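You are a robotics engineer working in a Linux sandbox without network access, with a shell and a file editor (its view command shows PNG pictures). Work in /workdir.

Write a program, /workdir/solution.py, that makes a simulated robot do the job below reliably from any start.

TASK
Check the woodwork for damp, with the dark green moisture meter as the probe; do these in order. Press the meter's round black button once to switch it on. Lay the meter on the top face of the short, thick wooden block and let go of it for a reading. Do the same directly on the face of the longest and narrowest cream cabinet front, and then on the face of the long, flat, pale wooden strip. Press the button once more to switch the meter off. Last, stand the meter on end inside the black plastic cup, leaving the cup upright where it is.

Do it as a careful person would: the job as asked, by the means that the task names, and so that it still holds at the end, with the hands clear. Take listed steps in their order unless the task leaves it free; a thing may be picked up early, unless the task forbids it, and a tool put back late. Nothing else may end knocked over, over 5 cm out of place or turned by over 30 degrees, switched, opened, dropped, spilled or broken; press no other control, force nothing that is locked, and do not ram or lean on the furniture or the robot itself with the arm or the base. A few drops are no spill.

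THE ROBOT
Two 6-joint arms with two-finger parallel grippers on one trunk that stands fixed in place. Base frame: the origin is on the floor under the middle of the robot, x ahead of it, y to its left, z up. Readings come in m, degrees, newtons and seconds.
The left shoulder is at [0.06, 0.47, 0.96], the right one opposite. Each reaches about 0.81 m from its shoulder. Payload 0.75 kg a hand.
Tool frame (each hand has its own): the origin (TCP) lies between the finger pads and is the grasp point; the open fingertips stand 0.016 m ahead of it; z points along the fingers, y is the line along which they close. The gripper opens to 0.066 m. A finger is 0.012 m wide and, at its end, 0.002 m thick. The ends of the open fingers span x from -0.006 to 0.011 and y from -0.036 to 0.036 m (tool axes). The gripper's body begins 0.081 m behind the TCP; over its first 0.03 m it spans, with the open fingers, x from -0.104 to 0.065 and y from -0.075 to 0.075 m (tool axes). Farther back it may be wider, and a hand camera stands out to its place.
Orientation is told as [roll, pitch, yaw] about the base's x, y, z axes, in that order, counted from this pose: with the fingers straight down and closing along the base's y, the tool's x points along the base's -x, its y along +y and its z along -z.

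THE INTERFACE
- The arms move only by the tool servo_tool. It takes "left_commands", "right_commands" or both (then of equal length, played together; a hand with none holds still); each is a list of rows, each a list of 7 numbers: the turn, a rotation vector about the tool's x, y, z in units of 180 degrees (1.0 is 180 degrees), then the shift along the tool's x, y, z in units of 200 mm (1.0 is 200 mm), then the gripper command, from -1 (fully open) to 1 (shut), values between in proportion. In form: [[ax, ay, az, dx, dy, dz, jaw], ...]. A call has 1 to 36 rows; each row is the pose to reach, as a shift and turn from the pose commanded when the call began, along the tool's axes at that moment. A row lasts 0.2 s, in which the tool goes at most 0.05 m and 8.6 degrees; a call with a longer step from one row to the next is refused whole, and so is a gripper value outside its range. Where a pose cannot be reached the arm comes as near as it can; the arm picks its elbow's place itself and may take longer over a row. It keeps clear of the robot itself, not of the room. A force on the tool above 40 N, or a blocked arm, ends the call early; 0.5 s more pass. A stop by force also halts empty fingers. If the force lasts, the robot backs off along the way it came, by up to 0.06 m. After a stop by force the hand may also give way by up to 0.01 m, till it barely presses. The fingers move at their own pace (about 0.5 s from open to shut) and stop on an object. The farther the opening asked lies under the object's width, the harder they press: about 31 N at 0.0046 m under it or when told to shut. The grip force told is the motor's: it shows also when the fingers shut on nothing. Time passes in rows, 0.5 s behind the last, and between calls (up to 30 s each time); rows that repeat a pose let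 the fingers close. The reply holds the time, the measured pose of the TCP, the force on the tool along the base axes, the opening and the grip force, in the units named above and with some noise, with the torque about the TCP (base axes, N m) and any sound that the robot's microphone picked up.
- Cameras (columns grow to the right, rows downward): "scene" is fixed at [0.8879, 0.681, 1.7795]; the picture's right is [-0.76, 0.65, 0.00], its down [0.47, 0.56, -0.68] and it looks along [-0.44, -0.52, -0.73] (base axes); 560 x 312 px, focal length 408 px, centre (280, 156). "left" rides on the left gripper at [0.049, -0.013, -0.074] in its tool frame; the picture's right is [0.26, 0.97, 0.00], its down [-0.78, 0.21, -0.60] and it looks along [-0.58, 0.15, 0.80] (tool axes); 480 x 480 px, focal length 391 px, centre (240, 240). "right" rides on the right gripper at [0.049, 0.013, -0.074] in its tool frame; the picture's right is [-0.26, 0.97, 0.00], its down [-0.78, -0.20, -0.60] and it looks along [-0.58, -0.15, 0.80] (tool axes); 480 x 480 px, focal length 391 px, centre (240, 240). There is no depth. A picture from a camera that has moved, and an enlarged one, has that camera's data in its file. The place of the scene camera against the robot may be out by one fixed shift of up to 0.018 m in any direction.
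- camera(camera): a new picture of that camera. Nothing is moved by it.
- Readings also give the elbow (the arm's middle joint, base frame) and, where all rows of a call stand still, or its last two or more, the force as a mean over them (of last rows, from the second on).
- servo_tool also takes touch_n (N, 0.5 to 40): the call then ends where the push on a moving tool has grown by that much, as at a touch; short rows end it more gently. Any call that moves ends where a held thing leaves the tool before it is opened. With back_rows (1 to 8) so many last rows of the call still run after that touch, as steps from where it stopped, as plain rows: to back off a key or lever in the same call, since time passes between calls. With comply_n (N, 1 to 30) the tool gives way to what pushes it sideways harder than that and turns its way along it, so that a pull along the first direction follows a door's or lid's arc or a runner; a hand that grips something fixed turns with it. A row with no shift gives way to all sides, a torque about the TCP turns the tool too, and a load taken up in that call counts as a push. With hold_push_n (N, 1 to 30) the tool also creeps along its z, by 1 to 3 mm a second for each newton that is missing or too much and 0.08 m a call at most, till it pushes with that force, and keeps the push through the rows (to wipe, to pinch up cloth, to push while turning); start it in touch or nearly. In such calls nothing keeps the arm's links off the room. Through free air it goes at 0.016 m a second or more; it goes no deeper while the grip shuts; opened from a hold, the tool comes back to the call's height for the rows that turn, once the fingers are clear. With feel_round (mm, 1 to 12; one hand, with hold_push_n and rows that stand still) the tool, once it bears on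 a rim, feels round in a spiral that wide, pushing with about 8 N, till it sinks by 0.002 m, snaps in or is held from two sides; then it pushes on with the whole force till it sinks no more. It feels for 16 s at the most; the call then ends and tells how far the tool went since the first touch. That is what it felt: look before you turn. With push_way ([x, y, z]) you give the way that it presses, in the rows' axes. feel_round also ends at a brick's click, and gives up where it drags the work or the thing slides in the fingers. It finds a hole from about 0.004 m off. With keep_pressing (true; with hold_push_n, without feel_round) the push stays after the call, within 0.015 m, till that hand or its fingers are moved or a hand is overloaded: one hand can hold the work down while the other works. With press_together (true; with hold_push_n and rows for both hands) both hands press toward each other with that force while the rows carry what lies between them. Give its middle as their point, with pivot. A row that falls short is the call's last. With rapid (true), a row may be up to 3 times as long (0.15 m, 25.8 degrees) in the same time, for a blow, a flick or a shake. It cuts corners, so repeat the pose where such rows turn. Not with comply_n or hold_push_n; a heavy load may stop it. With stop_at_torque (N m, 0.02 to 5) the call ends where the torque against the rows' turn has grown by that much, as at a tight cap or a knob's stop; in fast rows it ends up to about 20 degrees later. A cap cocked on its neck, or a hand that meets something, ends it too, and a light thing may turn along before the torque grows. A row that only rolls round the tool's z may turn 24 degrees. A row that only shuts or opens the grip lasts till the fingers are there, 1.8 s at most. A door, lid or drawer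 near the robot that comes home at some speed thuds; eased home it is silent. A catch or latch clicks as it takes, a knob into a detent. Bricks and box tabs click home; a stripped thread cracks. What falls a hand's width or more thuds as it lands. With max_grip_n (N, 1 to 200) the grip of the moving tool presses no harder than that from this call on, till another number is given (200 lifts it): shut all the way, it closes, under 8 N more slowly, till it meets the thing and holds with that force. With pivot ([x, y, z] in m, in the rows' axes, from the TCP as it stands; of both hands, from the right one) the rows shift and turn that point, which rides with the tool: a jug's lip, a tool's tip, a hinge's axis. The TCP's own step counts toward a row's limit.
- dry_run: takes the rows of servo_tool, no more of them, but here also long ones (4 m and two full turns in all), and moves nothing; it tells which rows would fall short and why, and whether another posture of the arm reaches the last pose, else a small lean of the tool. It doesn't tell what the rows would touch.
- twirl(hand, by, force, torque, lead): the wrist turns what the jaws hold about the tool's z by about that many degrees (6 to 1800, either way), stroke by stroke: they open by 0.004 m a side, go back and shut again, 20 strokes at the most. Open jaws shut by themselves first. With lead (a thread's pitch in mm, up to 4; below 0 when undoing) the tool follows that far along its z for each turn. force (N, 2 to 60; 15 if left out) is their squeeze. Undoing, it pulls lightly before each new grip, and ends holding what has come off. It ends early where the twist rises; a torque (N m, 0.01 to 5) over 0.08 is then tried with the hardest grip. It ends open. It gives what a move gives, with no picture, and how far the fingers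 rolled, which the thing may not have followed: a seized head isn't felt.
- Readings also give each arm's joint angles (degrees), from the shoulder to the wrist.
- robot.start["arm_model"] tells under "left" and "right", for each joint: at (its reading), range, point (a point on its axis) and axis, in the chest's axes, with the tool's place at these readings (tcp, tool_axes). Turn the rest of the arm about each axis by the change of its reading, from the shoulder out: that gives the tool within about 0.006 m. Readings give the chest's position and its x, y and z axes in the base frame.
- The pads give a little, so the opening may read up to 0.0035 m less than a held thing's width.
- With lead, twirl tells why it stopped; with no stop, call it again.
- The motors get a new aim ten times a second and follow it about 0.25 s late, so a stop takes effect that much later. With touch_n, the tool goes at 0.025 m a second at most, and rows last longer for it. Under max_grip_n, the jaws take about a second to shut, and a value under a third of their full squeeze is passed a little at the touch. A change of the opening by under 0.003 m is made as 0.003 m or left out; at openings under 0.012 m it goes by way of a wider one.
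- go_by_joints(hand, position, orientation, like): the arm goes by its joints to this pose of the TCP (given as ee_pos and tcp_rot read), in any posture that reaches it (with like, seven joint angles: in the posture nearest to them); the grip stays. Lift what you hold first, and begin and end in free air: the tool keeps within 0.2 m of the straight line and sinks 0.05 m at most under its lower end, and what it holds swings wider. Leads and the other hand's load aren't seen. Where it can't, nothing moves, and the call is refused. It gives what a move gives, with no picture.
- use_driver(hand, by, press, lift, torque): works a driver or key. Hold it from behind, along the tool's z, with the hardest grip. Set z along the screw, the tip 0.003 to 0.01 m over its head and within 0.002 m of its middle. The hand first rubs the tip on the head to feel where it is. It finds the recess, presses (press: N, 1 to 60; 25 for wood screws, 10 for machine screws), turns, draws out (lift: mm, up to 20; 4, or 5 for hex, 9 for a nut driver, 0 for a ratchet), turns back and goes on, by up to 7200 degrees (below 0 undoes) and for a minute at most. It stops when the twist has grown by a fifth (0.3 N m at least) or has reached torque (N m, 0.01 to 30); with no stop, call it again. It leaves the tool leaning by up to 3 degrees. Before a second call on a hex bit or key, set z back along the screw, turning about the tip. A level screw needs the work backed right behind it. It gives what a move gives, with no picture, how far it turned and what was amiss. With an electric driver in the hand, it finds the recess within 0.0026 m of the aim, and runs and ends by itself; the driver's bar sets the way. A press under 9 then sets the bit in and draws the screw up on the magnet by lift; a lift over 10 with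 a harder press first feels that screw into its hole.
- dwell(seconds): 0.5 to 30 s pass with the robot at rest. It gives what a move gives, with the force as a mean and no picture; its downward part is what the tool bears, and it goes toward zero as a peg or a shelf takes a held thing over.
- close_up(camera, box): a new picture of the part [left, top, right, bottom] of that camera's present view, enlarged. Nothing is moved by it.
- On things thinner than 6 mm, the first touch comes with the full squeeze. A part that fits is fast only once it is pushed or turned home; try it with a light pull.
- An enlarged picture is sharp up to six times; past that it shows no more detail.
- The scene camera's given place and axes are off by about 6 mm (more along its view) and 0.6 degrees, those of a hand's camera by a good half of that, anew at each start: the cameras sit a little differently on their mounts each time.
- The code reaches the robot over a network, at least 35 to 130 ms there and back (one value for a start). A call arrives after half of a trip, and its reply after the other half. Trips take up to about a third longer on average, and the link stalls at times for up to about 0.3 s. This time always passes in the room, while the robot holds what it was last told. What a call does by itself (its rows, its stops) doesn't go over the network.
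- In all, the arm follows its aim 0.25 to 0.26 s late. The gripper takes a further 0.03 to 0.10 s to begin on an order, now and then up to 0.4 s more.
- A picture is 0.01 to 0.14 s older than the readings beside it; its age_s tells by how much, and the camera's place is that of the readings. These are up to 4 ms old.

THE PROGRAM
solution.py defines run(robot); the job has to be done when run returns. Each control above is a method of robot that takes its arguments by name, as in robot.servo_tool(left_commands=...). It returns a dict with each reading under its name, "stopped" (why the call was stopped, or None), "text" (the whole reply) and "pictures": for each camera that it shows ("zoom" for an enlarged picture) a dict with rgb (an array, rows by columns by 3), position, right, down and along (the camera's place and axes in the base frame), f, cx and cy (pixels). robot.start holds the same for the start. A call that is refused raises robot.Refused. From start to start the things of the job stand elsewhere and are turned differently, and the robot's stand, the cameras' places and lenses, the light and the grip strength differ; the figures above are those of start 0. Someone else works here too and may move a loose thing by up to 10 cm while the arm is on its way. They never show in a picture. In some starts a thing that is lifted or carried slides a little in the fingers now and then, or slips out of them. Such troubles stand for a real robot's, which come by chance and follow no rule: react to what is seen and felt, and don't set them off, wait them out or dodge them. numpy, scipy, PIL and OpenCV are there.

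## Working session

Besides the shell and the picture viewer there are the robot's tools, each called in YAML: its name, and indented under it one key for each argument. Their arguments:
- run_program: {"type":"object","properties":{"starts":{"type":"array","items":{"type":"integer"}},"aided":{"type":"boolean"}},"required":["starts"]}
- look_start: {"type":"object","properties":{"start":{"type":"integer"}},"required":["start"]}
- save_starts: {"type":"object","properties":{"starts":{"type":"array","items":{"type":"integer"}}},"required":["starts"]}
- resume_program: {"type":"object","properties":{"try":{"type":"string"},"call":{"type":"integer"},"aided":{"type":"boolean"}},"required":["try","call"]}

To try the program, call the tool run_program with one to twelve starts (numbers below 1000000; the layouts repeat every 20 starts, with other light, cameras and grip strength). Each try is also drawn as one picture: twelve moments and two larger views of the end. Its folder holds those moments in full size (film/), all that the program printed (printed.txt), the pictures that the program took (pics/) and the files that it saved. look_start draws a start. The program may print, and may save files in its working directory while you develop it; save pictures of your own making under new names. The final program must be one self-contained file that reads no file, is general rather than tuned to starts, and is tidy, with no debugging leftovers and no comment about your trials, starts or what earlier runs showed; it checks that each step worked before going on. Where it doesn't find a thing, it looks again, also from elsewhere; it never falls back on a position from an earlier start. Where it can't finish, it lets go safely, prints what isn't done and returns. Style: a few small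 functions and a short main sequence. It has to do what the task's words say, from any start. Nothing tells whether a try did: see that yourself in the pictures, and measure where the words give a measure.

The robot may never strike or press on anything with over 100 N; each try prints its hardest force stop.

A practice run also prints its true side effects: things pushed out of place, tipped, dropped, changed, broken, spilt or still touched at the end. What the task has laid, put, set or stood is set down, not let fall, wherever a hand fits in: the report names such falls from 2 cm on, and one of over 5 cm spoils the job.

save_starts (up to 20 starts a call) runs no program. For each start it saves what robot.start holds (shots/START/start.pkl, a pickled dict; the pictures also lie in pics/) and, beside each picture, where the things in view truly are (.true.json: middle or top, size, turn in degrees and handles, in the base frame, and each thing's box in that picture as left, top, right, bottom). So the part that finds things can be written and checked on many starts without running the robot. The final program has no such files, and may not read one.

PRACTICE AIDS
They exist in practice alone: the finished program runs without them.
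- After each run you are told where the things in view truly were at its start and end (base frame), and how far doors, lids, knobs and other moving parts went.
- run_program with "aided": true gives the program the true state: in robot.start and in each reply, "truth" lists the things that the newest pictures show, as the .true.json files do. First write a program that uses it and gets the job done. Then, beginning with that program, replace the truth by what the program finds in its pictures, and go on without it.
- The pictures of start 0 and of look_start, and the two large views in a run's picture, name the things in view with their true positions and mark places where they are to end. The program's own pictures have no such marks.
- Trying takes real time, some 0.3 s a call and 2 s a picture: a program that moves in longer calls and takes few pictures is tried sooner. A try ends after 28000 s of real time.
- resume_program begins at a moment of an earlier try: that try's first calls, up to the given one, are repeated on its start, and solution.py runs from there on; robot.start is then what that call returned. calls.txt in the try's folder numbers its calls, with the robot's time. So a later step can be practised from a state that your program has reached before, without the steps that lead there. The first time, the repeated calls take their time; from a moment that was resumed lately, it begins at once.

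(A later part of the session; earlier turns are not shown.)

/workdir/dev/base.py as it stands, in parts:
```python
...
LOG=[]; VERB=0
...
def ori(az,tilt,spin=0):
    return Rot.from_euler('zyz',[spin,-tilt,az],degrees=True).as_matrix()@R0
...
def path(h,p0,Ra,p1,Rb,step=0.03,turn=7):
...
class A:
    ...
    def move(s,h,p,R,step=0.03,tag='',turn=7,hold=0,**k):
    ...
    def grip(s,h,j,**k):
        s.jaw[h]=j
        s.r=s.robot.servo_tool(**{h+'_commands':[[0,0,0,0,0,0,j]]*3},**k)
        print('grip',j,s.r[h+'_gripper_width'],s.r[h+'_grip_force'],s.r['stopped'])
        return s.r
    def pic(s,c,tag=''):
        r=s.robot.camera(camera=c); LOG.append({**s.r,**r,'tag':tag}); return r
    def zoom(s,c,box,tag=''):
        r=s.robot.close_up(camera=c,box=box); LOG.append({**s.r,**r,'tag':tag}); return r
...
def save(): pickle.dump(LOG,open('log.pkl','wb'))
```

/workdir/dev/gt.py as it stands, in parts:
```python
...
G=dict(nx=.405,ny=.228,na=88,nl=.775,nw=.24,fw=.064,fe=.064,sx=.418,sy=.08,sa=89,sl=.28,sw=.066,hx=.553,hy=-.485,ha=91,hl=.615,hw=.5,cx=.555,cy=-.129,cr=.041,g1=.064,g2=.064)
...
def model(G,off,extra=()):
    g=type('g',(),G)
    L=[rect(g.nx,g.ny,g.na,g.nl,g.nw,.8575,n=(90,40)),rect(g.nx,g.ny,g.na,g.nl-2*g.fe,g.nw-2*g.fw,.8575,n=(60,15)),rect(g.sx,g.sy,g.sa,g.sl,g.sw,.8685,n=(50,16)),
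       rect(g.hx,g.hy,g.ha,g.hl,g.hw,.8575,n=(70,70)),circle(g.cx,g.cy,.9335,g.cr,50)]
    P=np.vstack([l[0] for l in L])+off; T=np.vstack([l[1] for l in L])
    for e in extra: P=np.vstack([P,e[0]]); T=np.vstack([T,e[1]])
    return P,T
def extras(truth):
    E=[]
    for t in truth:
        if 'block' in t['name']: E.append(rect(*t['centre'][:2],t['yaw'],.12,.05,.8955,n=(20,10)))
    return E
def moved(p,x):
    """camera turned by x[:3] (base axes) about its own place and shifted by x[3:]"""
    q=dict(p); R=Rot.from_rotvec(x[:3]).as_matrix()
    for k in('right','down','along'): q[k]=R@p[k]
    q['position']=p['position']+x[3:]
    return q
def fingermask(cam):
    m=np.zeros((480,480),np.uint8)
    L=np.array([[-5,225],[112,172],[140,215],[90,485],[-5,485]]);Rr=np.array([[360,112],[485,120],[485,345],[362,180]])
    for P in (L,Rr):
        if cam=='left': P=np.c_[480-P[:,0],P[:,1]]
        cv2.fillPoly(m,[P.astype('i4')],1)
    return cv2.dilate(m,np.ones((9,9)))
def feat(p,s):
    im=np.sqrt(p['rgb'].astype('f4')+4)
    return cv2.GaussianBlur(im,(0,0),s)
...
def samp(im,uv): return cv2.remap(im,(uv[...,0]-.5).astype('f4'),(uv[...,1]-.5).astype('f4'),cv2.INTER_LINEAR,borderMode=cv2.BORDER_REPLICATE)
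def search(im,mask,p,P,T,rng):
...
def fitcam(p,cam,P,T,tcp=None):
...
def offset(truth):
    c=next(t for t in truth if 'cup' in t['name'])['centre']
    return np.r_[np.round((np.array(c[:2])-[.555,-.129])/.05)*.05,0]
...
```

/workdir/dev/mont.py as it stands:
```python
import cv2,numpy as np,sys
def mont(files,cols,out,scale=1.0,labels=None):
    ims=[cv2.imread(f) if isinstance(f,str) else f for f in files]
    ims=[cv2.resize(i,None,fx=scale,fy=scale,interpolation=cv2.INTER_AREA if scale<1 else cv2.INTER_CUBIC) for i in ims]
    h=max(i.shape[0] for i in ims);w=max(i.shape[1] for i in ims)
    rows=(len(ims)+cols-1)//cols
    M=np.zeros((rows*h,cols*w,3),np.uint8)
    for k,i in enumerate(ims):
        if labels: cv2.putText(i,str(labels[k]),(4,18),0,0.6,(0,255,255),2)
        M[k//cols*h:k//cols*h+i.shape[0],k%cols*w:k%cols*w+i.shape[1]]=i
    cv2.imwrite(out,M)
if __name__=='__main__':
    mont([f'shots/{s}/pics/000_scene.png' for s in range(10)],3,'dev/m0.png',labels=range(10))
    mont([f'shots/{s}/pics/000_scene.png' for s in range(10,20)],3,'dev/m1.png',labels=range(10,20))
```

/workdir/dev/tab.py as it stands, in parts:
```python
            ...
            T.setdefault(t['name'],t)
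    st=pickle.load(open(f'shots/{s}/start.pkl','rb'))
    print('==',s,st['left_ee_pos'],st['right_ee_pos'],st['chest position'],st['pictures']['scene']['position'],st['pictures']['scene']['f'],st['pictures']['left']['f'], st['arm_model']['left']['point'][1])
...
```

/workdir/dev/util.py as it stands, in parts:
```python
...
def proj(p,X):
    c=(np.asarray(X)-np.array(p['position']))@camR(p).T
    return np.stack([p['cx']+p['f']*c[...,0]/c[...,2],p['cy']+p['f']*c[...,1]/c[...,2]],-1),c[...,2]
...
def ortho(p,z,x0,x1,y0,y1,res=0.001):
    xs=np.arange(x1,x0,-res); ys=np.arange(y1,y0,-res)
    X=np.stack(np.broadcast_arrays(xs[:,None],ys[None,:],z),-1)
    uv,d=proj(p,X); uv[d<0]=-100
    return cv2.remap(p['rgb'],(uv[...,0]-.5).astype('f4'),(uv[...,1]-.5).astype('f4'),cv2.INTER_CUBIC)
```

View /workdir/dev/o_003_start20.png

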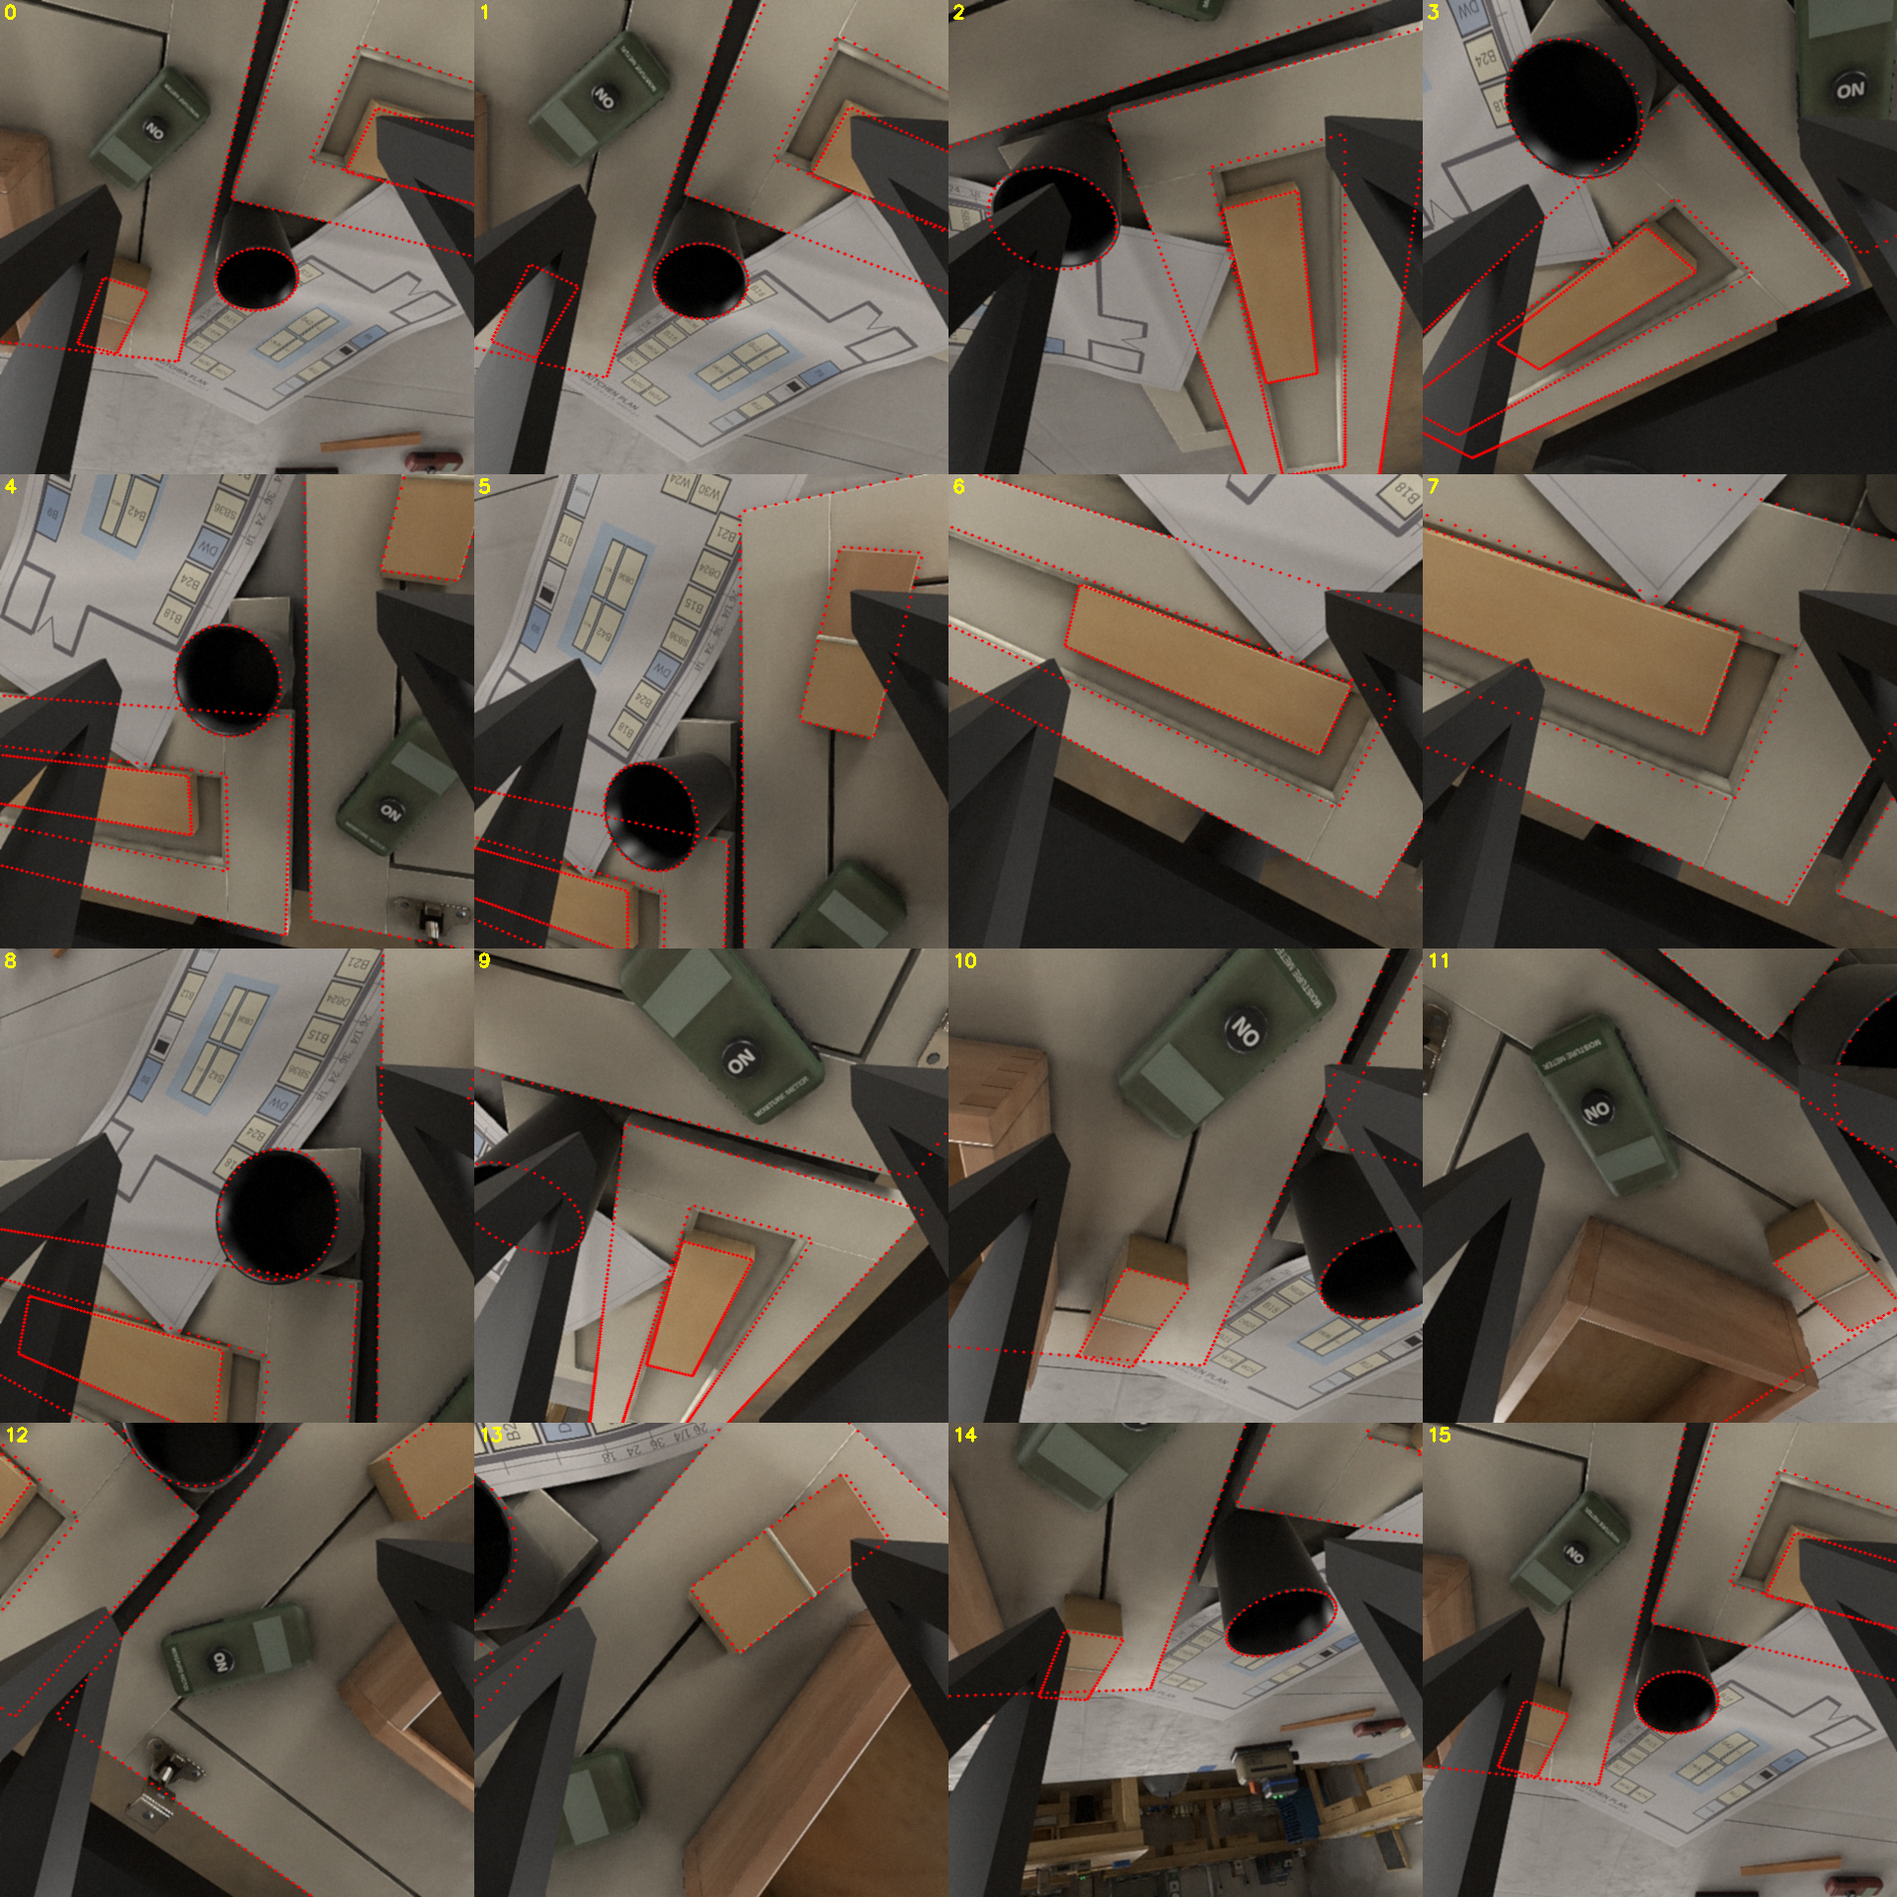

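```bash
cd /workdir; cat > dev/ba.py <<'E'
import sys; sys.path.insert(0,'dev')
from gt import *
import gt
R0=np.diag([-1.,1,-1])
def tool(r,h): return np.array(r[h+'_ee_pos']), Rot.from_euler('xyz',r[h+'_tcp_rot'],degrees=True).as_matrix()@R0
AM=pickle.load(open('shots/0/start.pkl','rb'))['arm_model']
def joints(r,h):
    m=AM[h]; R=np.eye(3); t=np.zeros(3); out=[]
    for j in (0,1,3,4,5,6):
        p=R@m['point'][j]+t; a=R@m['axis'][j]; out.append((p+[0,0,.96],a))
        D=Rot.from_rotvec(a*np.radians(r[h+'_joint angles'][j]-m['at'][j])).as_matrix()
        R=D@R; t=D@(t-p)+p
    return out
if __name__=='__main__':
    F=pickle.load(open('dev/fits.pkl','rb'))
    keys=[k for k in G if k not in('g1','g2','sx','sy','sl','nl','hl','hw','nw')]
    g0=np.array([G[k] for k in keys],float); gs=np.array([1. if k[1]=='a' else .002 for k in keys])
    g=g0.copy()
    for it in range(4):
        Gc={**G,**dict(zip(keys,g))}
        M=[]
        for f in F:
            p=f['r']['pictures'][f['cam']]; P,T=model(Gc,offset(f['truth']),extras(f['truth']))
            M.append(search(feat(p,1.),fingermask(f['cam']),moved(p,f['x']),P,T,3))
        # Gauss-Newton on everything
        for k in range(4):
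            Gc={**G,**dict(zip(keys,g))}
            n=len(F)*6+len(g); H=np.zeros((n,n)); b=np.zeros(n); tot=[]
            for a,(f,(i,U,nn)) in enumerate(zip(F,M)):
                p=f['r']['pictures'][f['cam']]; ex=extras(f['truth']); off=offset(f['truth'])
                res=lambda x,g:((proj(moved(p,x),model({**G,**dict(zip(keys,g))},off,ex)[0][i])[0]-U)*nn).sum(1)
                r=res(f['x'],g); w=1/(1+(r/.5)**2); tot.append(r)
                J=np.array([(res(f['x']+1e-5*e,g)-r)/1e-5 for e in np.eye(6)]+[(res(f['x'],g+1e-5*e)-r)/1e-5 for e in np.eye(len(g))]).T
                ix=np.r_[a*6+np.arange(6),len(F)*6+np.arange(len(g))]
                H[np.ix_(ix,ix)]+=J.T@(J*w[:,None]); b[ix]-=J.T@(w*r)
                f['H']=J[:,:6].T@(J[:,:6]*w[:,None])
            ix=len(F)*6+np.arange(len(g)); H[ix,ix]+=10/gs**2; b[ix]-=10*(g-g0)/gs**2
            d=np.linalg.solve(H+1e-3*np.eye(n),b)
            for a,f in enumerate(F): f['x']=f['x']+d[a*6:a*6+6]
            g=g+d[ix]
        print(np.median(np.abs(np.concatenate(tot))),dict(zip(keys,g.round(4).tolist())))
    json.dump({**G,**dict(zip(keys,g))},open('dev/G.json','w'))
    pickle.dump(F,open('dev/fits2.pkl','wb'))
    for f in F:
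        p=f['r']['pictures'][f['cam']]; tp,tR=tool(f['r'],f['cam']); x=f['x']
        dt=Rot.from_rotvec(x[:3]).apply(tp-p['position'])+p['position']+x[3:]-tp
        a=np.radians(f['r'][f['cam']+'_joint angles'][0]); Z=Rot.from_euler('z',-a).as_matrix()
        print(f['run'],'rot(arm)',np.degrees(Z@x[:3]).round(1),'tcp(arm)',(Z@dt*1000).round(1),'rot(tool)',np.degrees(tR.T@x[:3]).round(1),'tcp(tool)',(tR.T@dt*1000).round(1),np.round(f['r'][f['cam']+'_joint angles'])[[0,1,3,5,6]])
E
time python3 dev/ba.py
```

```text
0.30260931450741374 {'nx': 0.4048, 'ny': 0.2281, 'na': 88.2435, 'fw': 0.0649, 'fe': 0.0645, 'sa': 88.7383, 'sw': 0.0666, 'hx': 0.553, 'hy': -0.4846, 'ha': 90.7, 'cx': 0.5547, 'cy': -0.1278, 'cr': 0.0408}
0.2460540108702506 {'nx': 0.4046, 'ny': 0.2279, 'na': 88.4084, 'fw': 0.0653, 'fe': 0.0649, 'sa': 88.7846, 'sw': 0.0666, 'hx': 0.5534, 'hy': -0.4845, 'ha': 90.5926, 'cx': 0.5547, 'cy': -0.1274, 'cr': 0.0407}
0.24017735983676514 {'nx': 0.4045, 'ny': 0.2279, 'na': 88.4631, 'fw': 0.0654, 'fe': 0.0651, 'sa': 88.8165, 'sw': 0.0666, 'hx': 0.5535, 'hy': -0.4845, 'ha': 90.5774, 'cx': 0.5549, 'cy': -0.1273, 'cr': 0.0407}
0.2378488916213222 {'nx': 0.4045, 'ny': 0.2278, 'na': 88.4839, 'fw': 0.0654, 'fe': 0.0651, 'sa': 88.8348, 'sw': 0.0666, 'hx': 0.5536, 'hy': -0.4846, 'ha': 90.5772, 'cx': 0.555, 'cy': -0.1273, 'cr': 0.0407}
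003_start20 rot(arm) [ 1.9  0.8 -0.8] tcp(arm) [-1.9 -2.8 -6.4] rot(tool) [-1.7  1.2  0.9] tcp(tool) [ 1.3 -3.2  6.4] [ 42.  13.  56. 112.  12.]
003_start20 rot(arm) [ 1.5  0.3 -0.6] tcp(arm) [-4.1 -3.4 -6.6] rot(tool) [-1.5  0.5  0.4] tcp(tool) [ 3.1 -3.7  6.9] [ 42.  33.  27. 126.   6.]
003_start20 rot(arm) [ 2.2  1.7 -1.1] tcp(arm) [ 2.7 -0.3 -5.6] rot(tool) [-2.6 -0.9  1.1] tcp(tool) [-1.3 -2.3  5.6] [ 35.  26.  50. 105. -56.]
003_start20 rot(arm) [ 2.1  1.2 -1. ] tcp(arm) [-2.2  1.7 -5. ] rot(tool) [-0.1 -2.2  1.4] tcp(tool) [-3.   1.8  4.5] [  30.   34.   37.   99. -120.]
003_start20 rot(arm) [ 2.5  1.3 -0.8] tcp(arm) [-1.6  0.4 -8. ] rot(tool) [ 1.3 -1.7  2. ] tcp(tool) [-5.3  1.4  6.1] [  27.   31.   38.   80. -163.]
003_start20 rot(arm) [ 2.8  1.5 -0.8] tcp(arm) [ 1.2 -0.9 -6.9] rot(tool) [ 1.4 -1.4  2.6] tcp(tool) [-3.1  2.3  5.8] [  18.   33.   44.   64. -173.]
003_start20 rot(arm) [ 2.   1.4 -0.3] tcp(arm) [-2.1  1.4 -9. ] rot(tool) [ 0.9 -1.8  1.4] tcp(tool) [-7.   0.9  6.2] [  50.   41.   16.   88. -160.]
003_start20 rot(arm) [ 2.1  1.7 -1.4] tcp(arm) [-2.7  1.2 -8.9] rot(tool) [ 0.8 -1.9  2.1] tcp(tool) [-6.3  0.8  6.9] [  47.   27.   63.   65. -164.]
003_start20 rot(arm) [ 2.9  0.1 -1.8] tcp(arm) [-2.5 -3.1 -6.7] rot(tool) [ 0.2 -0.2  3.4] tcp(tool) [-5.4  5.3  1.8] [  30.   10.   90.   25. -159.]
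003_start20 rot(arm) [ 2.3  1.5 -1.7] tcp(arm) [ 1.5  3.  -4.9] rot(tool) [-1.3 -2.   2.1] tcp(tool) [-2.9 -0.8  5.2] [ 26.   7.  88.  74. -95.]
003_start20 rot(arm) [ 2.3  0.7 -1.9] tcp(arm) [ 1.  -2.1 -6.8] rot(tool) [-2.3  0.5  1.9] tcp(tool) [-0.8 -2.2  6.8] [26. 15. 78. 87. -4.]
003_start20 rot(arm) [ 2.6 -0.8 -1. ] tcp(arm) [-9.4 -7.1 -6.4] rot(tool) [-1.4  2.4  1. ] tcp(tool) [ -4.7 -10.7   6.5] [36. 27. 55. 98. 77.]
003_start20 rot(arm) [ 2.   1.1 -1.2] tcp(arm) [-3.9 -0.1 -8.3] rot(tool) [ 1.8 -0.3  1.8] tcp(tool) [-5.8 -3.1  6.4] [ 32.  19.  59.  82. 152.]
003_start20 rot(arm) [ 2.2  1.8 -1.6] tcp(arm) [-0.7 -1.2 -3. ] rot(tool) [ 1.7 -0.7  2.8] tcp(tool) [-2.7 -0.4  1.9] [ 20.  23.  68.  55. 138.]
003_start20 rot(arm) [ 3.   0.5 -1.6] tcp(arm) [ 1.6 -4.7 -7.9] rot(tool) [-2.   0.6  2.7] tcp(tool) [ 1.7 -4.6  8. ] [ 32.  -4. 100.  59.   2.]
003_start20 rot(arm) [ 2.   0.7 -0.8] tcp(arm) [-2.3 -3.6 -6.2] rot(tool) [-1.8  1.1  0.8] tcp(tool) [ 1.5 -4.   6.2] [ 42.  13.  55. 112.  12.]
003_start0 rot(arm) [ 2.   1.2 -0.8] tcp(arm) [-3.5 -0.8 -0.5] rot(tool) [-1.7  1.5  0.8] tcp(tool) [ 3.3 -1.5  0.5] [ 42.  13.  56. 112.  12.]
003_start0 rot(arm) [ 1.8  1.4 -0.5] tcp(arm) [-2.3 -3.1  0.5] rot(tool) [-1.7  1.6  0.3] tcp(tool) [ 2.  -3.3 -0.2] [ 41.  33.  28. 126.   5.]
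003_start0 rot(arm) [ 1.9  1.7 -1. ] tcp(arm) [ 0.4 -1.3 -0.6] rot(tool) [-2.5 -0.6  1. ] tcp(tool) [ 0.9 -1.1  0.6] [ 35.  26.  50. 104. -55.]
003_start0 rot(arm) [ 1.9  1.  -0.9] tcp(arm) [-0.7 -1.1 -0. ] rot(tool) [-0.1 -2.   1.2] tcp(tool) [ 0.6  1.2 -0.1] [  30.   33.   38.   99. -120.]
003_start0 rot(arm) [ 2.5  0.9 -0.7] tcp(arm) [-1.  -1.1 -2.3] rot(tool) [ 1.4 -1.4  1.9] tcp(tool) [-1.6  1.7  1.5] [  27.   31.   38.   81. -163.]
003_start0 rot(arm) [ 2.9  1.  -0.7] tcp(arm) [ 0.8 -2.8 -1.3] rot(tool) [ 1.6 -0.9  2.5] tcp(tool) [0.4 3.  1.1] [  18.   32.   44.   64. -173.]
003_start0 rot(arm) [ 2.1  1.  -0.2] tcp(arm) [-2.2 -1.8 -3.7] rot(tool) [ 1.1 -1.5  1.4] tcp(tool) [-3.1  3.   1.8] [  50.   43.   12.   90. -160.]
003_start0 rot(arm) [ 2.   0.5 -1.6] tcp(arm) [-2.7 -1.6  1.1] rot(tool) [ 1.  -0.7  2.3] tcp(tool) [-1.5  2.1 -2.2] [  46.   27.   64.   64. -164.]
003_start0 rot(arm) [ 2.9  0.9 -1.6] tcp(arm) [-0.2 -5.  -3.3] rot(tool) [-0.  -1.   3.2] tcp(tool) [-0.9  5.7  1.8] [  31.    9.   90.   25. -158.]
003_start0 rot(arm) [ 1.9  1.3 -1.8] tcp(arm) [ 0.1 -0.   0.5] rot(tool) [-1.2 -1.7  2.1] tcp(tool) [ 0.  -0.2 -0.5] [ 26.   8.  88.  74. -94.]
003_start0 rot(arm) [ 2.2  0.5 -2. ] tcp(arm) [-2.1  0.4 -3.6] rot(tool) [-2.2  0.3  2. ] tcp(tool) [2.1 0.6 3.6] [26. 15. 78. 87. -4.]
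003_start0 rot(arm) [ 2.3  0.  -1.4] tcp(arm) [-5.3 -1.5 -2.4] rot(tool) [-0.5  2.2  1.4] tcp(tool) [-0.2 -5.5  2.4] [37. 27. 56. 98. 77.]
003_start0 rot(arm) [ 2.5  1.2 -1.2] tcp(arm) [ 0.5 -0.5 -2.9] rot(tool) [ 2.3 -0.2  2. ] tcp(tool) [-0.7  0.1  2.9] [ 32.  19.  59.  82. 152.]
003_start0 rot(arm) [ 3.1 -0.1 -1.4] tcp(arm) [-3.9 -2.1 -3.3] rot(tool) [1.1 1.4 2.9] tcp(tool) [-5.4 -1.4  0.3] [ 20.  23.  68.  55. 138.]
003_start0 rot(arm) [ 2.8  0.7 -1.6] tcp(arm) [-2.2 -2.2 -4.8] rot(tool) [-1.8  0.8  2.6] tcp(tool) [ 3.9 -2.3  3.5] [ 32.  -4. 100.  59.   2.]
003_start0 rot(arm) [ 1.9  1.1 -0.8] tcp(arm) [-3.9 -0.6 -0.8] rot(tool) [-1.6  1.5  0.8] tcp(tool) [ 3.7 -1.4  0.8] [ 42.  13.  55. 112.  12.]
003_start9 rot(arm) [ 2.  -0.4  3.8] tcp(arm) [-7.4 -5.5 -2.9] rot(tool) [-2.   0.  -3.8] tcp(tool) [ 6.1 -7.   2.9] [ 42.  13.  55. 112.  12.]
003_start9 rot(arm) [ 1.7 -0.7  3.9] tcp(arm) [-9.  -3.7 -2.7] rot(tool) [-1.4 -0.6 -4.1] tcp(tool) [ 8.3 -4.4  3.6] [ 42.  32.  28. 126.   5.]
003_start9 rot(arm) [2.3 1.2 3.7] tcp(arm) [ 3.3 -4.3 -1.7] rot(tool) [-2.3 -1.3 -3.7] tcp(tool) [ 1.6 -5.2  1.7] [ 35.  26.  50. 104. -56.]
003_start9 rot(arm) [1.  1.4 3.8] tcp(arm) [ 2.6  1.1 -0.4] rot(tool) [-0.4 -2.2 -3.6] tcp(tool) [ 0.2 -2.7  0.9] [  30.   33.   38.   99. -120.]
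003_start9 rot(arm) [-0.7  0.9  3.4] tcp(arm) [1.6 1.8 4.6] rot(tool) [ 0.7 -1.2 -3.3] tcp(tool) [ 2.9 -2.9 -3.2] [  27.   32.   38.   81. -163.]
003_start9 rot(arm) [-1.   0.7  2.8] tcp(arm) [ 0.1  1.9 -1.2] rot(tool) [ 0.9 -1.3 -2.7] tcp(tool) [-1.  -1.5  1.3] [  18.   32.   44.   64. -173.]
003_start9 rot(arm) [-0.8  1.3  3.4] tcp(arm) [-1.7  2.  -1.9] rot(tool) [ 0.7 -1.6 -3.3] tcp(tool) [-3.  -1.   0.5] [  50.   42.   14.   89. -160.]
003_start9 rot(arm) [-0.1  1.5  3.1] tcp(arm) [-0.4  3.1 -2.4] rot(tool) [ 0.7 -1.8 -2.8] tcp(tool) [-2.2 -2.5  2.1] [  47.   27.   63.   65. -164.]
003_start9 rot(arm) [-1.8  2.4  1.5] tcp(arm) [ 5.4  1.  -1.6] rot(tool) [-0.7 -2.3 -2.3] tcp(tool) [ 1.3 -1.6  5.3] [  30.    9.   90.   25. -159.]
003_start9 rot(arm) [1.3 1.4 3.3] tcp(arm) [ 4.4  0.4 -0.8] rot(tool) [-1.3 -2.  -3. ] tcp(tool) [-0.  -4.2  1.6] [ 26.   7.  88.  74. -94.]
003_start9 rot(arm) [ 2.1 -0.2  2.9] tcp(arm) [-2.7 -3.8 -3.8] rot(tool) [-2.1 -0.4 -2.9] tcp(tool) [ 2.9 -3.6  3.8] [26. 15. 78. 88. -4.]
003_start9 rot(arm) [ 1.7 -0.7  3.6] tcp(arm) [-10.1  -3.3  -2.5] rot(tool) [-1.1  1.5 -3.6] tcp(tool) [ -0.9 -10.6   2.4] [37. 27. 56. 97. 77.]
003_start9 rot(arm) [-0.3  1.   3.2] tcp(arm) [-3.7  4.  -3.5] rot(tool) [ 1.1 -0.5 -3.1] tcp(tool) [-2.3 -5.8  2. ] [ 32.  19.  59.  82. 152.]
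003_start9 rot(arm) [0.1 1.1 2.7] tcp(arm) [-2.3 -2.6  1.9] rot(tool) [ 2.1  0.  -2. ] tcp(tool) [-2.1  1.3 -3.2] [ 20.  23.  68.  55. 138.]
003_start9 rot(arm) [ 0.6 -0.3  2.9] tcp(arm) [-2.9 -6.  -5.3] rot(tool) [-1.8 -0.3 -2.4] tcp(tool) [ 4.7 -6.   3.6] [ 32.  -4. 100.  59.   2.]
003_start9 rot(arm) [ 1.8 -0.1  3.8] tcp(arm) [-6.2 -5.  -2. ] rot(tool) [-1.8  0.3 -3.8] tcp(tool) [ 5.  -6.2  2. ] [ 42.  13.  55. 112.  12.]
real	0m6.351s
user	0m6.289s
sys	0m0.252s
```

```bash
cd /workdir; cat > dev/em.py <<'E'
import sys; sys.path.insert(0,'dev')
from ba import *
F=pickle.load(open('dev/fits2.pkl','rb'))
np.set_printoptions(linewidth=200,suppress=True)
def twist(a,pt,c): return np.r_[a,np.cross(a,c-pt)]
def basis(f,kind):
    h=f['cam']; r=f['r']; c=r['pictures'][h]['position']; tp,tR=tool(r,h); J=joints(r,h); B=[]
    if 'j' in kind: B+=[twist(a,p,c) for p,a in J]
    if 'k' in kind: B+=[twist(a,tp,c) for p,a in J]
    if 'w' in kind: B+=[twist(a,tp,c) for a in np.eye(3)]
    if 'W' in kind: B+=[np.r_[0,0,0,a] for a in np.eye(3)]
    if 'a' in kind: B+=[twist(a,tp,c) for a in (J[1][1],np.cross(J[1][1],[0,0,1]),np.array([0,0,1.]))]
    if 'A' in kind: B+=[np.r_[0,0,0,a] for a in (J[1][1],np.cross(J[1][1],[0,0,1]),np.array([0,0,1.]))]
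    if 't' in kind: B+=[twist(a,c,c) for a in tR.T]
    if 'T' in kind: B+=[np.r_[0,0,0,a] for a in tR.T]
    if 'g' in kind:
        com=tp-0.11*tR[:,2]
        for p,a in J[1:5]: B.append(twist(a,p,c)*(np.cross(com-p,[0,0,-1])@a))
    return np.array(B).T
for kind in ('jtT','jtTg','jtTW','ktTW','ktTA','atTA','wtTW','jktTWg','at','atA','aA'):
    print('==',kind)
    for run in sorted(set(f['run'] for f in F)):
        S=[f for f in F if f['run']==run]; Bs=[basis(f,kind) for f in S]
        H=sum(B.T@f['H']@B for B,f in zip(Bs,S)); b=sum(B.T@f['H']@f['x'] for B,f in zip(Bs,S))
        th=np.linalg.solve(H+np.eye(len(b))*30/.05**2,b)
        e=[B@th-f['x'] for B,f in zip(Bs,S)]
        rms=[np.sqrt(d@f['H']@d/f['s']) for d,f in zip(e,S)]
        print('  ',run,'px %.2f max %.2f'%(np.mean(rms),max(rms)),'rot',np.degrees(np.std(e,0)[:3]).round(2),(th*1000).round(0))
E
python3 dev/em.py
```

```text
== jtT
   003_start0 px 0.73 max 1.44 rot [0.33 0.39 0.12] [-13.   3.  -6.  34.  20.  -7.   0.   3.  22.   0.   0.  -0.]
   003_start20 px 0.80 max 1.53 rot [0.51 0.42 0.14] [-13.   4.  -7.  33.  23.   5.  -2.  -2.  10.  -2.  -2.   5.]
   003_start9 px 0.62 max 1.79 rot [0.42 0.5  0.13] [-11.   1.  -4.  27.  17. -22.  -6.  -8. -46.   2.  -8.   2.]
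== jtTg
   003_start0 px 0.67 max 1.27 rot [0.33 0.38 0.12] [-13.  16.   1.  34.  19.  -5.  -0.   2.  19.   0.   0.  -1. -19. -26. -46.   0.]
   003_start20 px 0.73 max 1.55 rot [0.51 0.43 0.14] [-14.  10.   8.  33.  20.   5.  -2.  -3.   9.  -3.  -2.   4. -13. -44. -30.  35.]
   003_start9 px 0.58 max 1.77 rot [0.43 0.53 0.14] [-11.  10.   6.  27.  15. -22.  -6.  -8. -46.   2.  -8.   1. -14. -30.   3.   4.]
== jtTW
   003_start0 px 0.49 max 0.96 rot [0.27 0.38 0.11] [-9. -0.  0. 36. 20.  4.  4. -2. -0. -2.  4. 14. -0. -0. -1.]
   003_start20 px 0.54 max 1.63 rot [0.47 0.43 0.13] [-8. -0. -2. 35. 22.  7.  4. -3. -2. -5. -1. 12. -3. -2.  4.]
   003_start9 px 0.52 max 1.59 rot [0.4  0.52 0.14] [ -7.   4.  -2.  28.  13. -24.   2.  -2.   2.  -7.  -7. -41.   1.  -7.   1.]
== ktTW
   003_start0 px 1.08 max 2.34 rot [0.4  0.51 0.16] [-24.  19.  19.  37. -15.   9.   0.  -1.   0.   5.   5.  -8.  -0.   0.  -0.]
   003_start20 px 1.08 max 2.06 rot [0.57 0.5  0.14] [-23.  15.  15.  36.  -6.  -4.  -0.  -2.  -0.   2.  -0.   7.  -3.  -1.   5.]
   003_start9 px 0.81 max 1.62 rot [0.5  0.59 0.17] [-19.   4.   4.  30.   8. -30.  -1.  -1.   0.  -1.  -6. -48.   1.  -6.   2.]
== ktTA
   003_start0 px 1.07 max 2.35 rot [0.43 0.52 0.16] [-26.  19.  19.  36. -16.   5.  -1.  -1.   1.   6.   4.  -5.  -0.   1.   0.]
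   003_start20 px 1.05 max 2.06 rot [0.59 0.51 0.14] [-25.  13.  13.  36.  -4.  -6.  -1.  -2.   0.   2.  -1.   8.  -3.  -1.   5.]
   003_start9 px 0.83 max 1.67 rot [0.5  0.58 0.17] [-21.   2.   2.  29.  11. -27.  -1.  -2.   0.  -1.  -6. -52.   1.  -6.   2.]
== atTA
   003_start0 px 1.53 max 3.07 rot [0.47 0.49 0.48] [ 26.  38. -24.  -1.   0.   0.   5.   4.  -5.  -0.   0.   0.]
   003_start20 px 1.56 max 3.15 rot [0.59 0.52 0.44] [ 25.  38. -24.  -2.  -1.  -0.   2.  -1.  -3.  -3.  -2.   5.]
   003_start9 px 1.08 max 1.93 rot [0.43 0.66 0.32] [ 21.  30. -18.  -1.  -0.   0.  -3.  -6. -84.   1.  -9.   1.]
== wtTW
   003_start0 px 2.04 max 4.59 rot [0.66 0.54 0.48] [ 14.  45. -21.   1.  -1.   2.   6.   6.  -2.  -0.   0.   0.]
   003_start20 px 2.05 max 4.69 rot [0.74 0.5  0.45] [ 14.  44. -20.   1.  -2.   2.   2.   0.  -1.  -3.  -2.   5.]
   003_start9 px 1.45 max 3.11 rot [0.52 0.66 0.33] [ 10.  37. -15.   1.  -1.   2.  -4.  -4. -82.   1.  -9.   2.]
== jktTWg
   003_start0 px 0.43 max 0.87 rot [0.25 0.36 0.11] [-11.  -0.  13.  40.  20.   2.   4.   6.   6.  -5. -15.   4.   5.  -1.  -1.  -3.   3.  14.  -0.  -1.  -2.  -1. -35.   3. -10.]
   003_start20 px 0.51 max 1.49 rot [0.47 0.45 0.13] [ -9.   5.  14.  34.  24.   5.   1.   1.   1.   1.  -8.   6.   4.  -2.  -2.  -5.  -2.   8.  -3.  -2.   2.  -6. -47.  -0.   4.]
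   003_start9 px 0.50 max 1.57 rot [0.4  0.52 0.14] [ -7.   8.   3.  29.  12. -17.  -0.  -7.  -7.  -1.  13. -16.   2.  -2.   2.  -7.  -7. -33.   1.  -7.   1.  -6. -15.   8.   5.]
== at
   003_start0 px 1.61 max 3.00 rot [0.49 0.49 0.47] [ 26.  35. -27.   5.   3.  -7.]
   003_start20 px 2.62 max 4.28 rot [0.73 0.59 0.43] [ 29.  32. -32.   8.  -0. -10.]
   003_start9 px 1.88 max 3.17 rot [1.41 0.98 0.41] [ 22.  29. -17.  20.   0. -75.]
== atA
   003_start0 px 1.53 max 3.07 rot [0.46 0.48 0.48] [ 26.  38. -24.  -1.   0.  -0.   5.   4.  -5.]
   003_start20 px 2.01 max 4.46 rot [0.7  0.51 0.44] [ 22.  36. -26.  -1.  -1.  -5.   6.  -5.  -3.]
   003_start9 px 1.88 max 3.22 rot [1.41 0.98 0.41] [ 20.  31. -17.  -1.  -0.  -0.  20.   1. -75.]
== aA
   003_start0 px 1.82 max 3.03 rot [0.48 0.35 0.49] [ 27.  37. -22.  -1.   1.  -1.]
   003_start20 px 2.49 max 4.94 rot [0.56 0.54 0.45] [ 19.  37. -26.  -0.  -2.  -3.]
   003_start9 px 3.91 max 10.66 rot [1.44 0.62 0.6 ] [11. 21. 60. -4. -1. -1.]
```

```bash
cd /workdir; cat > dev/tri.py <<'E'
import sys; sys.path.insert(0,'dev')
from gt import *
from mont import mont
F=pickle.load(open('dev/fits2.pkl','rb'))
def cam(i): f=F[i]; return moved(f['r']['pictures'][f['cam']],f['x'])
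def ray(p,u): return p['along']+(u[0]-p['cx'])/p['f']*p['right']+(u[1]-p['cy'])/p['f']*p['down']
def onz(p,u,z): d=ray(p,u); return p['position']+d*(z-p['position'][2])/d[2]
if __name__=='__main__':
    p=cam(11); b=onz(p,(172,272),.858); print(b)
    for z in (.91,.92,.93,.94,.95): print(z,onz(p,(152,355),z),onz(p,(400,440),z))
    # the scene views, registered
    ims=[]
    for s in (9,13,10,16):
        st=pickle.load(open(f'shots/{s}/start.pkl','rb')); p=st['pictures']['scene']; tr=json.load(open(f'shots/{s}/pics/000_scene.true.json'))['things']
        off=offset(tr); P,T=model(G,off,extras(tr)); sc,x,m=fitcam(p,'scene',P,T); print(s,sc,np.degrees(x[:3]).round(2),x[3:].round(3))
        q=moved(p,x); q['position']=q['position']-off
        im=cv2.cvtColor(ortho(q,.93,.2,.9,-.9,.1,.00125),cv2.COLOR_RGB2BGR)
        for v in np.arange(.2,.9,.1): cv2.line(im,(0,int((.9-v)/.00125)),(800,int((.9-v)/.00125)),(0,255,0),1); cv2.putText(im,'%.1f'%v,(0,int((.9-v)/.00125)),0,.4,(0,255,255))
        for v in np.arange(-.9,.1,.1): cv2.line(im,(int((.1-v)/.00125),0),(int((.1-v)/.00125),800),(0,255,0),1); cv2.putText(im,'%.1f'%v,(int((.1-v)/.00125),12),0,.4,(0,255,255))
        ims.append(im)
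    mont(ims,2,'dev/o.png')
E
python3 dev/tri.py
```

```text
[ 0.49006988 -0.34758133  0.858     ]
0.91 [ 0.50186022 -0.38663021  0.91      ] [ 0.75154151 -0.36718301  0.91      ]
0.92 [ 0.49784101 -0.37481384  0.92      ] [ 0.73493785 -0.35634683  0.92      ]
0.93 [ 0.49382181 -0.36299748  0.93      ] [ 0.71833418 -0.34551065  0.93      ]
0.94 [ 0.4898026  -0.35118112  0.94      ] [ 0.70173052 -0.33467446  0.94      ]
0.95 [ 0.4857834  -0.33936476  0.95      ] [ 0.68512686 -0.32383828  0.95      ]
9 583.0487559672165 [ 0.26  0.53 -0.05] [-0.006  0.005  0.   ]
13 640.7658400472167 [ 0.07 -0.59 -0.11] [ 0.    -0.002  0.001]
10 702.4003646303033 [-0.03  0.2   0.18] [-0.007  0.012  0.006]
16 595.1851714151676 [ 0.61  0.3  -0.35] [ 0.017 -0.014 -0.003]
```

View /workdir/dev/o.png

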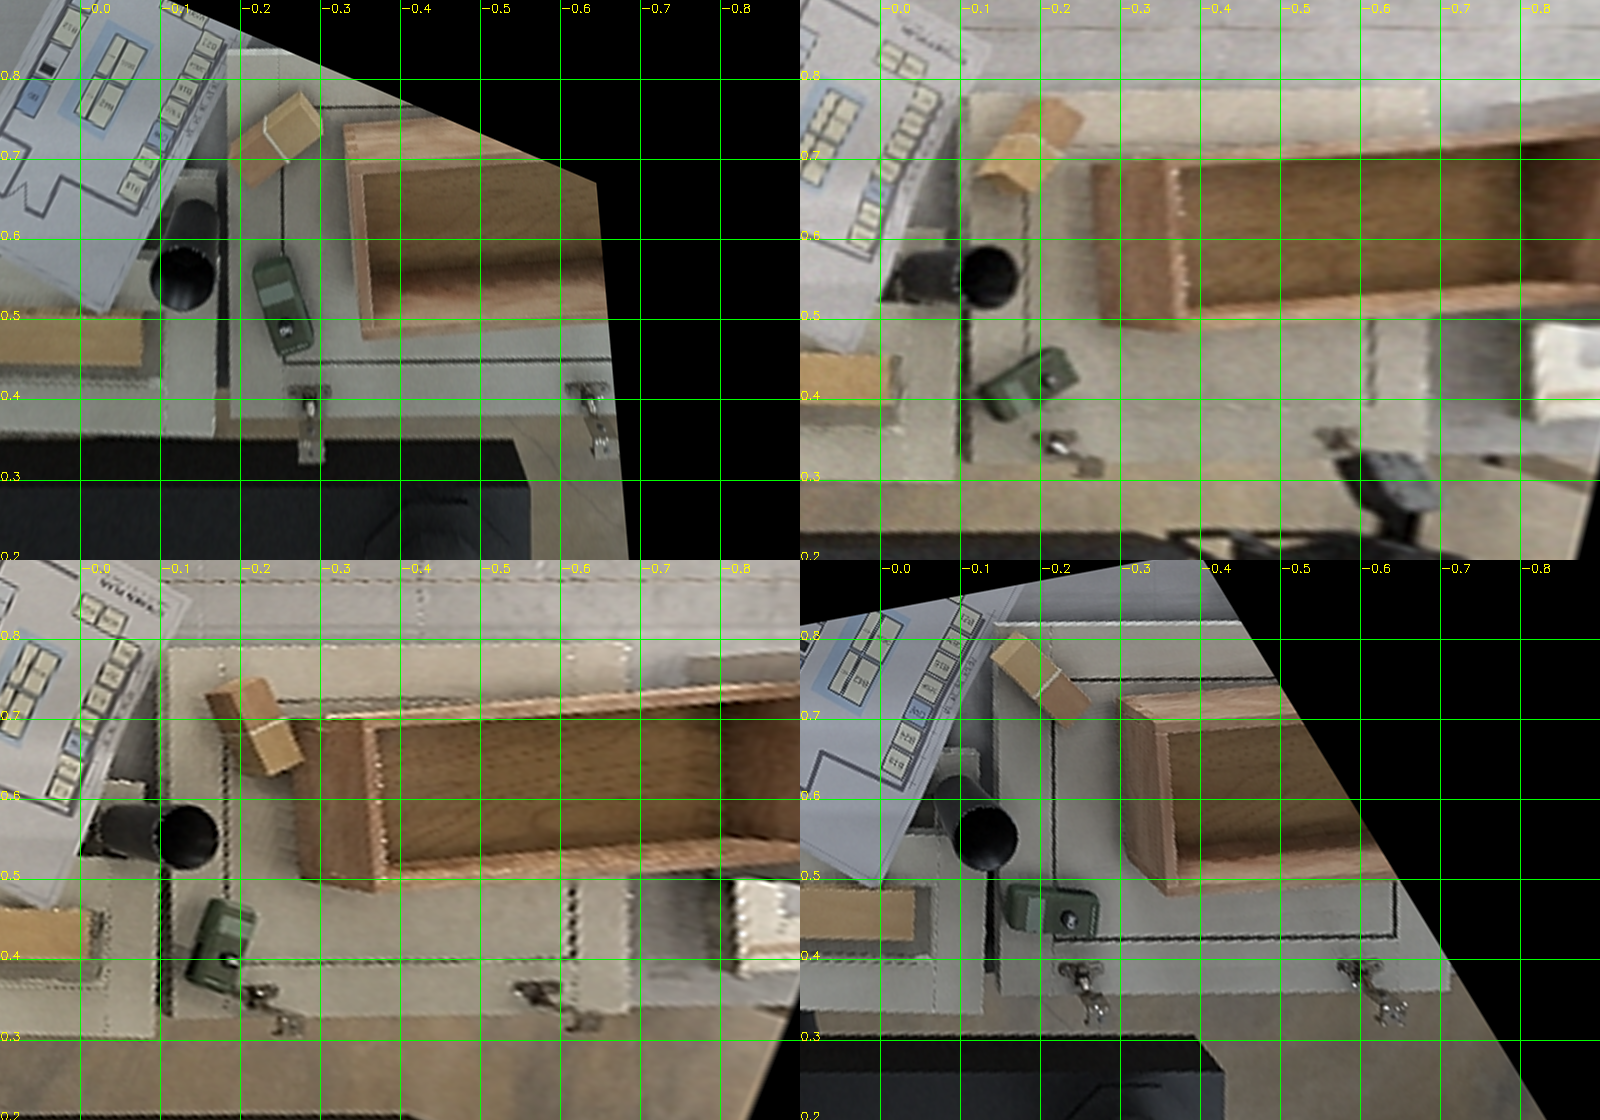

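```bash
cd /workdir; cat > dev/exp4.py <<'E'
def run(robot):
    a=A(robot)
    LOG.append(dict(robot.start))
    a.move('left',(0.36,0.3,1.15),ori(-60,20))
    for i in range(2): a.move('right',(0.38,-0.14,1.05),ori(0,0))
    for i in range(2): a.move('left',(0.38,0.2,1.10),ori(-90,54))
    for spin,j in ((0,-1),(90,-1),(90,1),(90,0),(-90,-1)):
        for i in range(2): a.move('right',(0.38,-0.14,1.05),ori(0,0,spin))
        a.grip('right',j); a.pic('left'); a.zoom('left',[110,110,370,370]); a.pic('right')
    a.move('right',(0.38,-0.14,1.05),ori(0,0,0))
    for j in (-1,-.5,0,.5,1): a.grip('right',j); a.pic('right')
    save()
E
cat dev/base.py dev/exp4.py > solution.py
```

```text
(no output)
```

run_program:
  starts: [0]
  aided: true

```text
start 0: the program ran to its end; ended at 44 s after 47 calls; force stops 0; side effects: none; picture: runs/005_start0/film.png
truly, at the start (base frame, m): moisture meter button middle [0.445, -0.248, 0.889], slid to -0.0 (shut 0.0, open 0.004); moisture meter middle [0.457, -0.256, 0.871], turned -123.0 degrees; glued corner block middle [0.682, -0.27, 0.877], turned -12.0 degrees; narrow cabinet front middle [0.405, 0.228, 0.848], turned 88.0 degrees; maple stile middle [0.418, 0.08, 0.859], turned 89.0 degrees; black plastic cup middle [0.555, -0.129, 0.887], turned 90.0 degrees; right hinge arm middle [0.316, -0.289, 0.89], turned to -0.0 degrees (shut 0.0, open 80.0); short cabinet front middle [0.471, 0.142, 0.829], turned 89.0 degrees
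truly, at the end (base frame, m): moisture meter button middle [0.445, -0.248, 0.889], slid to -0.0 (shut 0.0, open 0.004); moisture meter middle [0.457, -0.256, 0.871], turned -123.0 degrees; glued corner block middle [0.682, -0.27, 0.877], turned -12.0 degrees; narrow cabinet front middle [0.405, 0.228, 0.848], turned 88.0 degrees; maple stile middle [0.418, 0.08, 0.859], turned 89.0 degrees; black plastic cup middle [0.555, -0.129, 0.887], turned 90.0 degrees; right hinge arm middle [0.316, -0.289, 0.89], turned to -0.0 degrees (shut 0.0, open 80.0); short cabinet front middle [0.471, 0.142, 0.829], turned 89.0 degrees; hinged cabinet front middle [0.553, -0.485, 0.85], turned 91.0 degrees; kitchen plan middle [0.724, -0.002, 0.83], its own corners [[0.872, -0.241, 0.82], [1.005, 0.005, 0.82], [0.576, 0.237, 0.847], [0.449, -0.009, 0.859]], 100% lying open; plain cabinet front middle [0.526, -0.505, 0.829], turned 89.0 degrees
truly, parts that move: moisture meter button slides from 0 (shut) to 4 (open) mm: -0 at the start, -0 to -0 on the way, -0 at the end; right hinge arm turns from 0 (shut) to 80 (open) degrees: -0 at the start, -0 to -0 on the way, -0 at the end
grip -1 0.066 0.1 None
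grip -1 0.066 0.0 None
grip 1 0.0 24.0 None
grip 0 0.033 0.1 None
grip -1 0.066 0.0 None
grip -1 0.066 0.0 None
grip -0.5 0.0499 0.1 None
grip 0 0.033 0.0 None
grip 0.5 0.0161 0.0 None
grip 1 0.0 23.9 None
```

```bash
cd /workdir; cat > dev/grip.py <<'E'
import sys; sys.path.insert(0,'dev')
from ba import *
from mont import mont
L=pickle.load(open('runs/005_start0/log.pkl','rb'))
ims=[]
for k,ax in ((2,0),(5,1),(8,1),(14,1)):
    r=L[k]; p=r['pictures']['zoom']; tp,tR=tool(r,'right')
    a=np.arange(-.13,.13,.0005); z=np.arange(-.2,.05,.0005)
    X=tp+a[None,:,None]*tR[:,ax]+z[:,None,None]*tR[:,2]
    uv,_=proj(p,X); im=cv2.cvtColor(samp(p['rgb'],uv),cv2.COLOR_RGB2BGR); im=(255*(im/255.)**.6).astype('u1')
    for v in np.arange(-.12,.13,.02): c=int((v+.13)/.0005); cv2.line(im,(c,0),(c,500),(0,160,0),1); cv2.putText(im,'%d'%round(v*1000),(c,495),0,.35,(0,0,255))
    for v in np.arange(-.18,.05,.02): c=int((v+.2)/.0005); cv2.line(im,(0,c),(520,c),(0,160,0),1); cv2.putText(im,'%d'%round(v*1000),(0,c),0,.35,(0,0,255))
    ims.append(im)
mont(ims,2,'dev/o.png',scale=1.4)
E
python3 dev/grip.py
```

```text
(no output)
```

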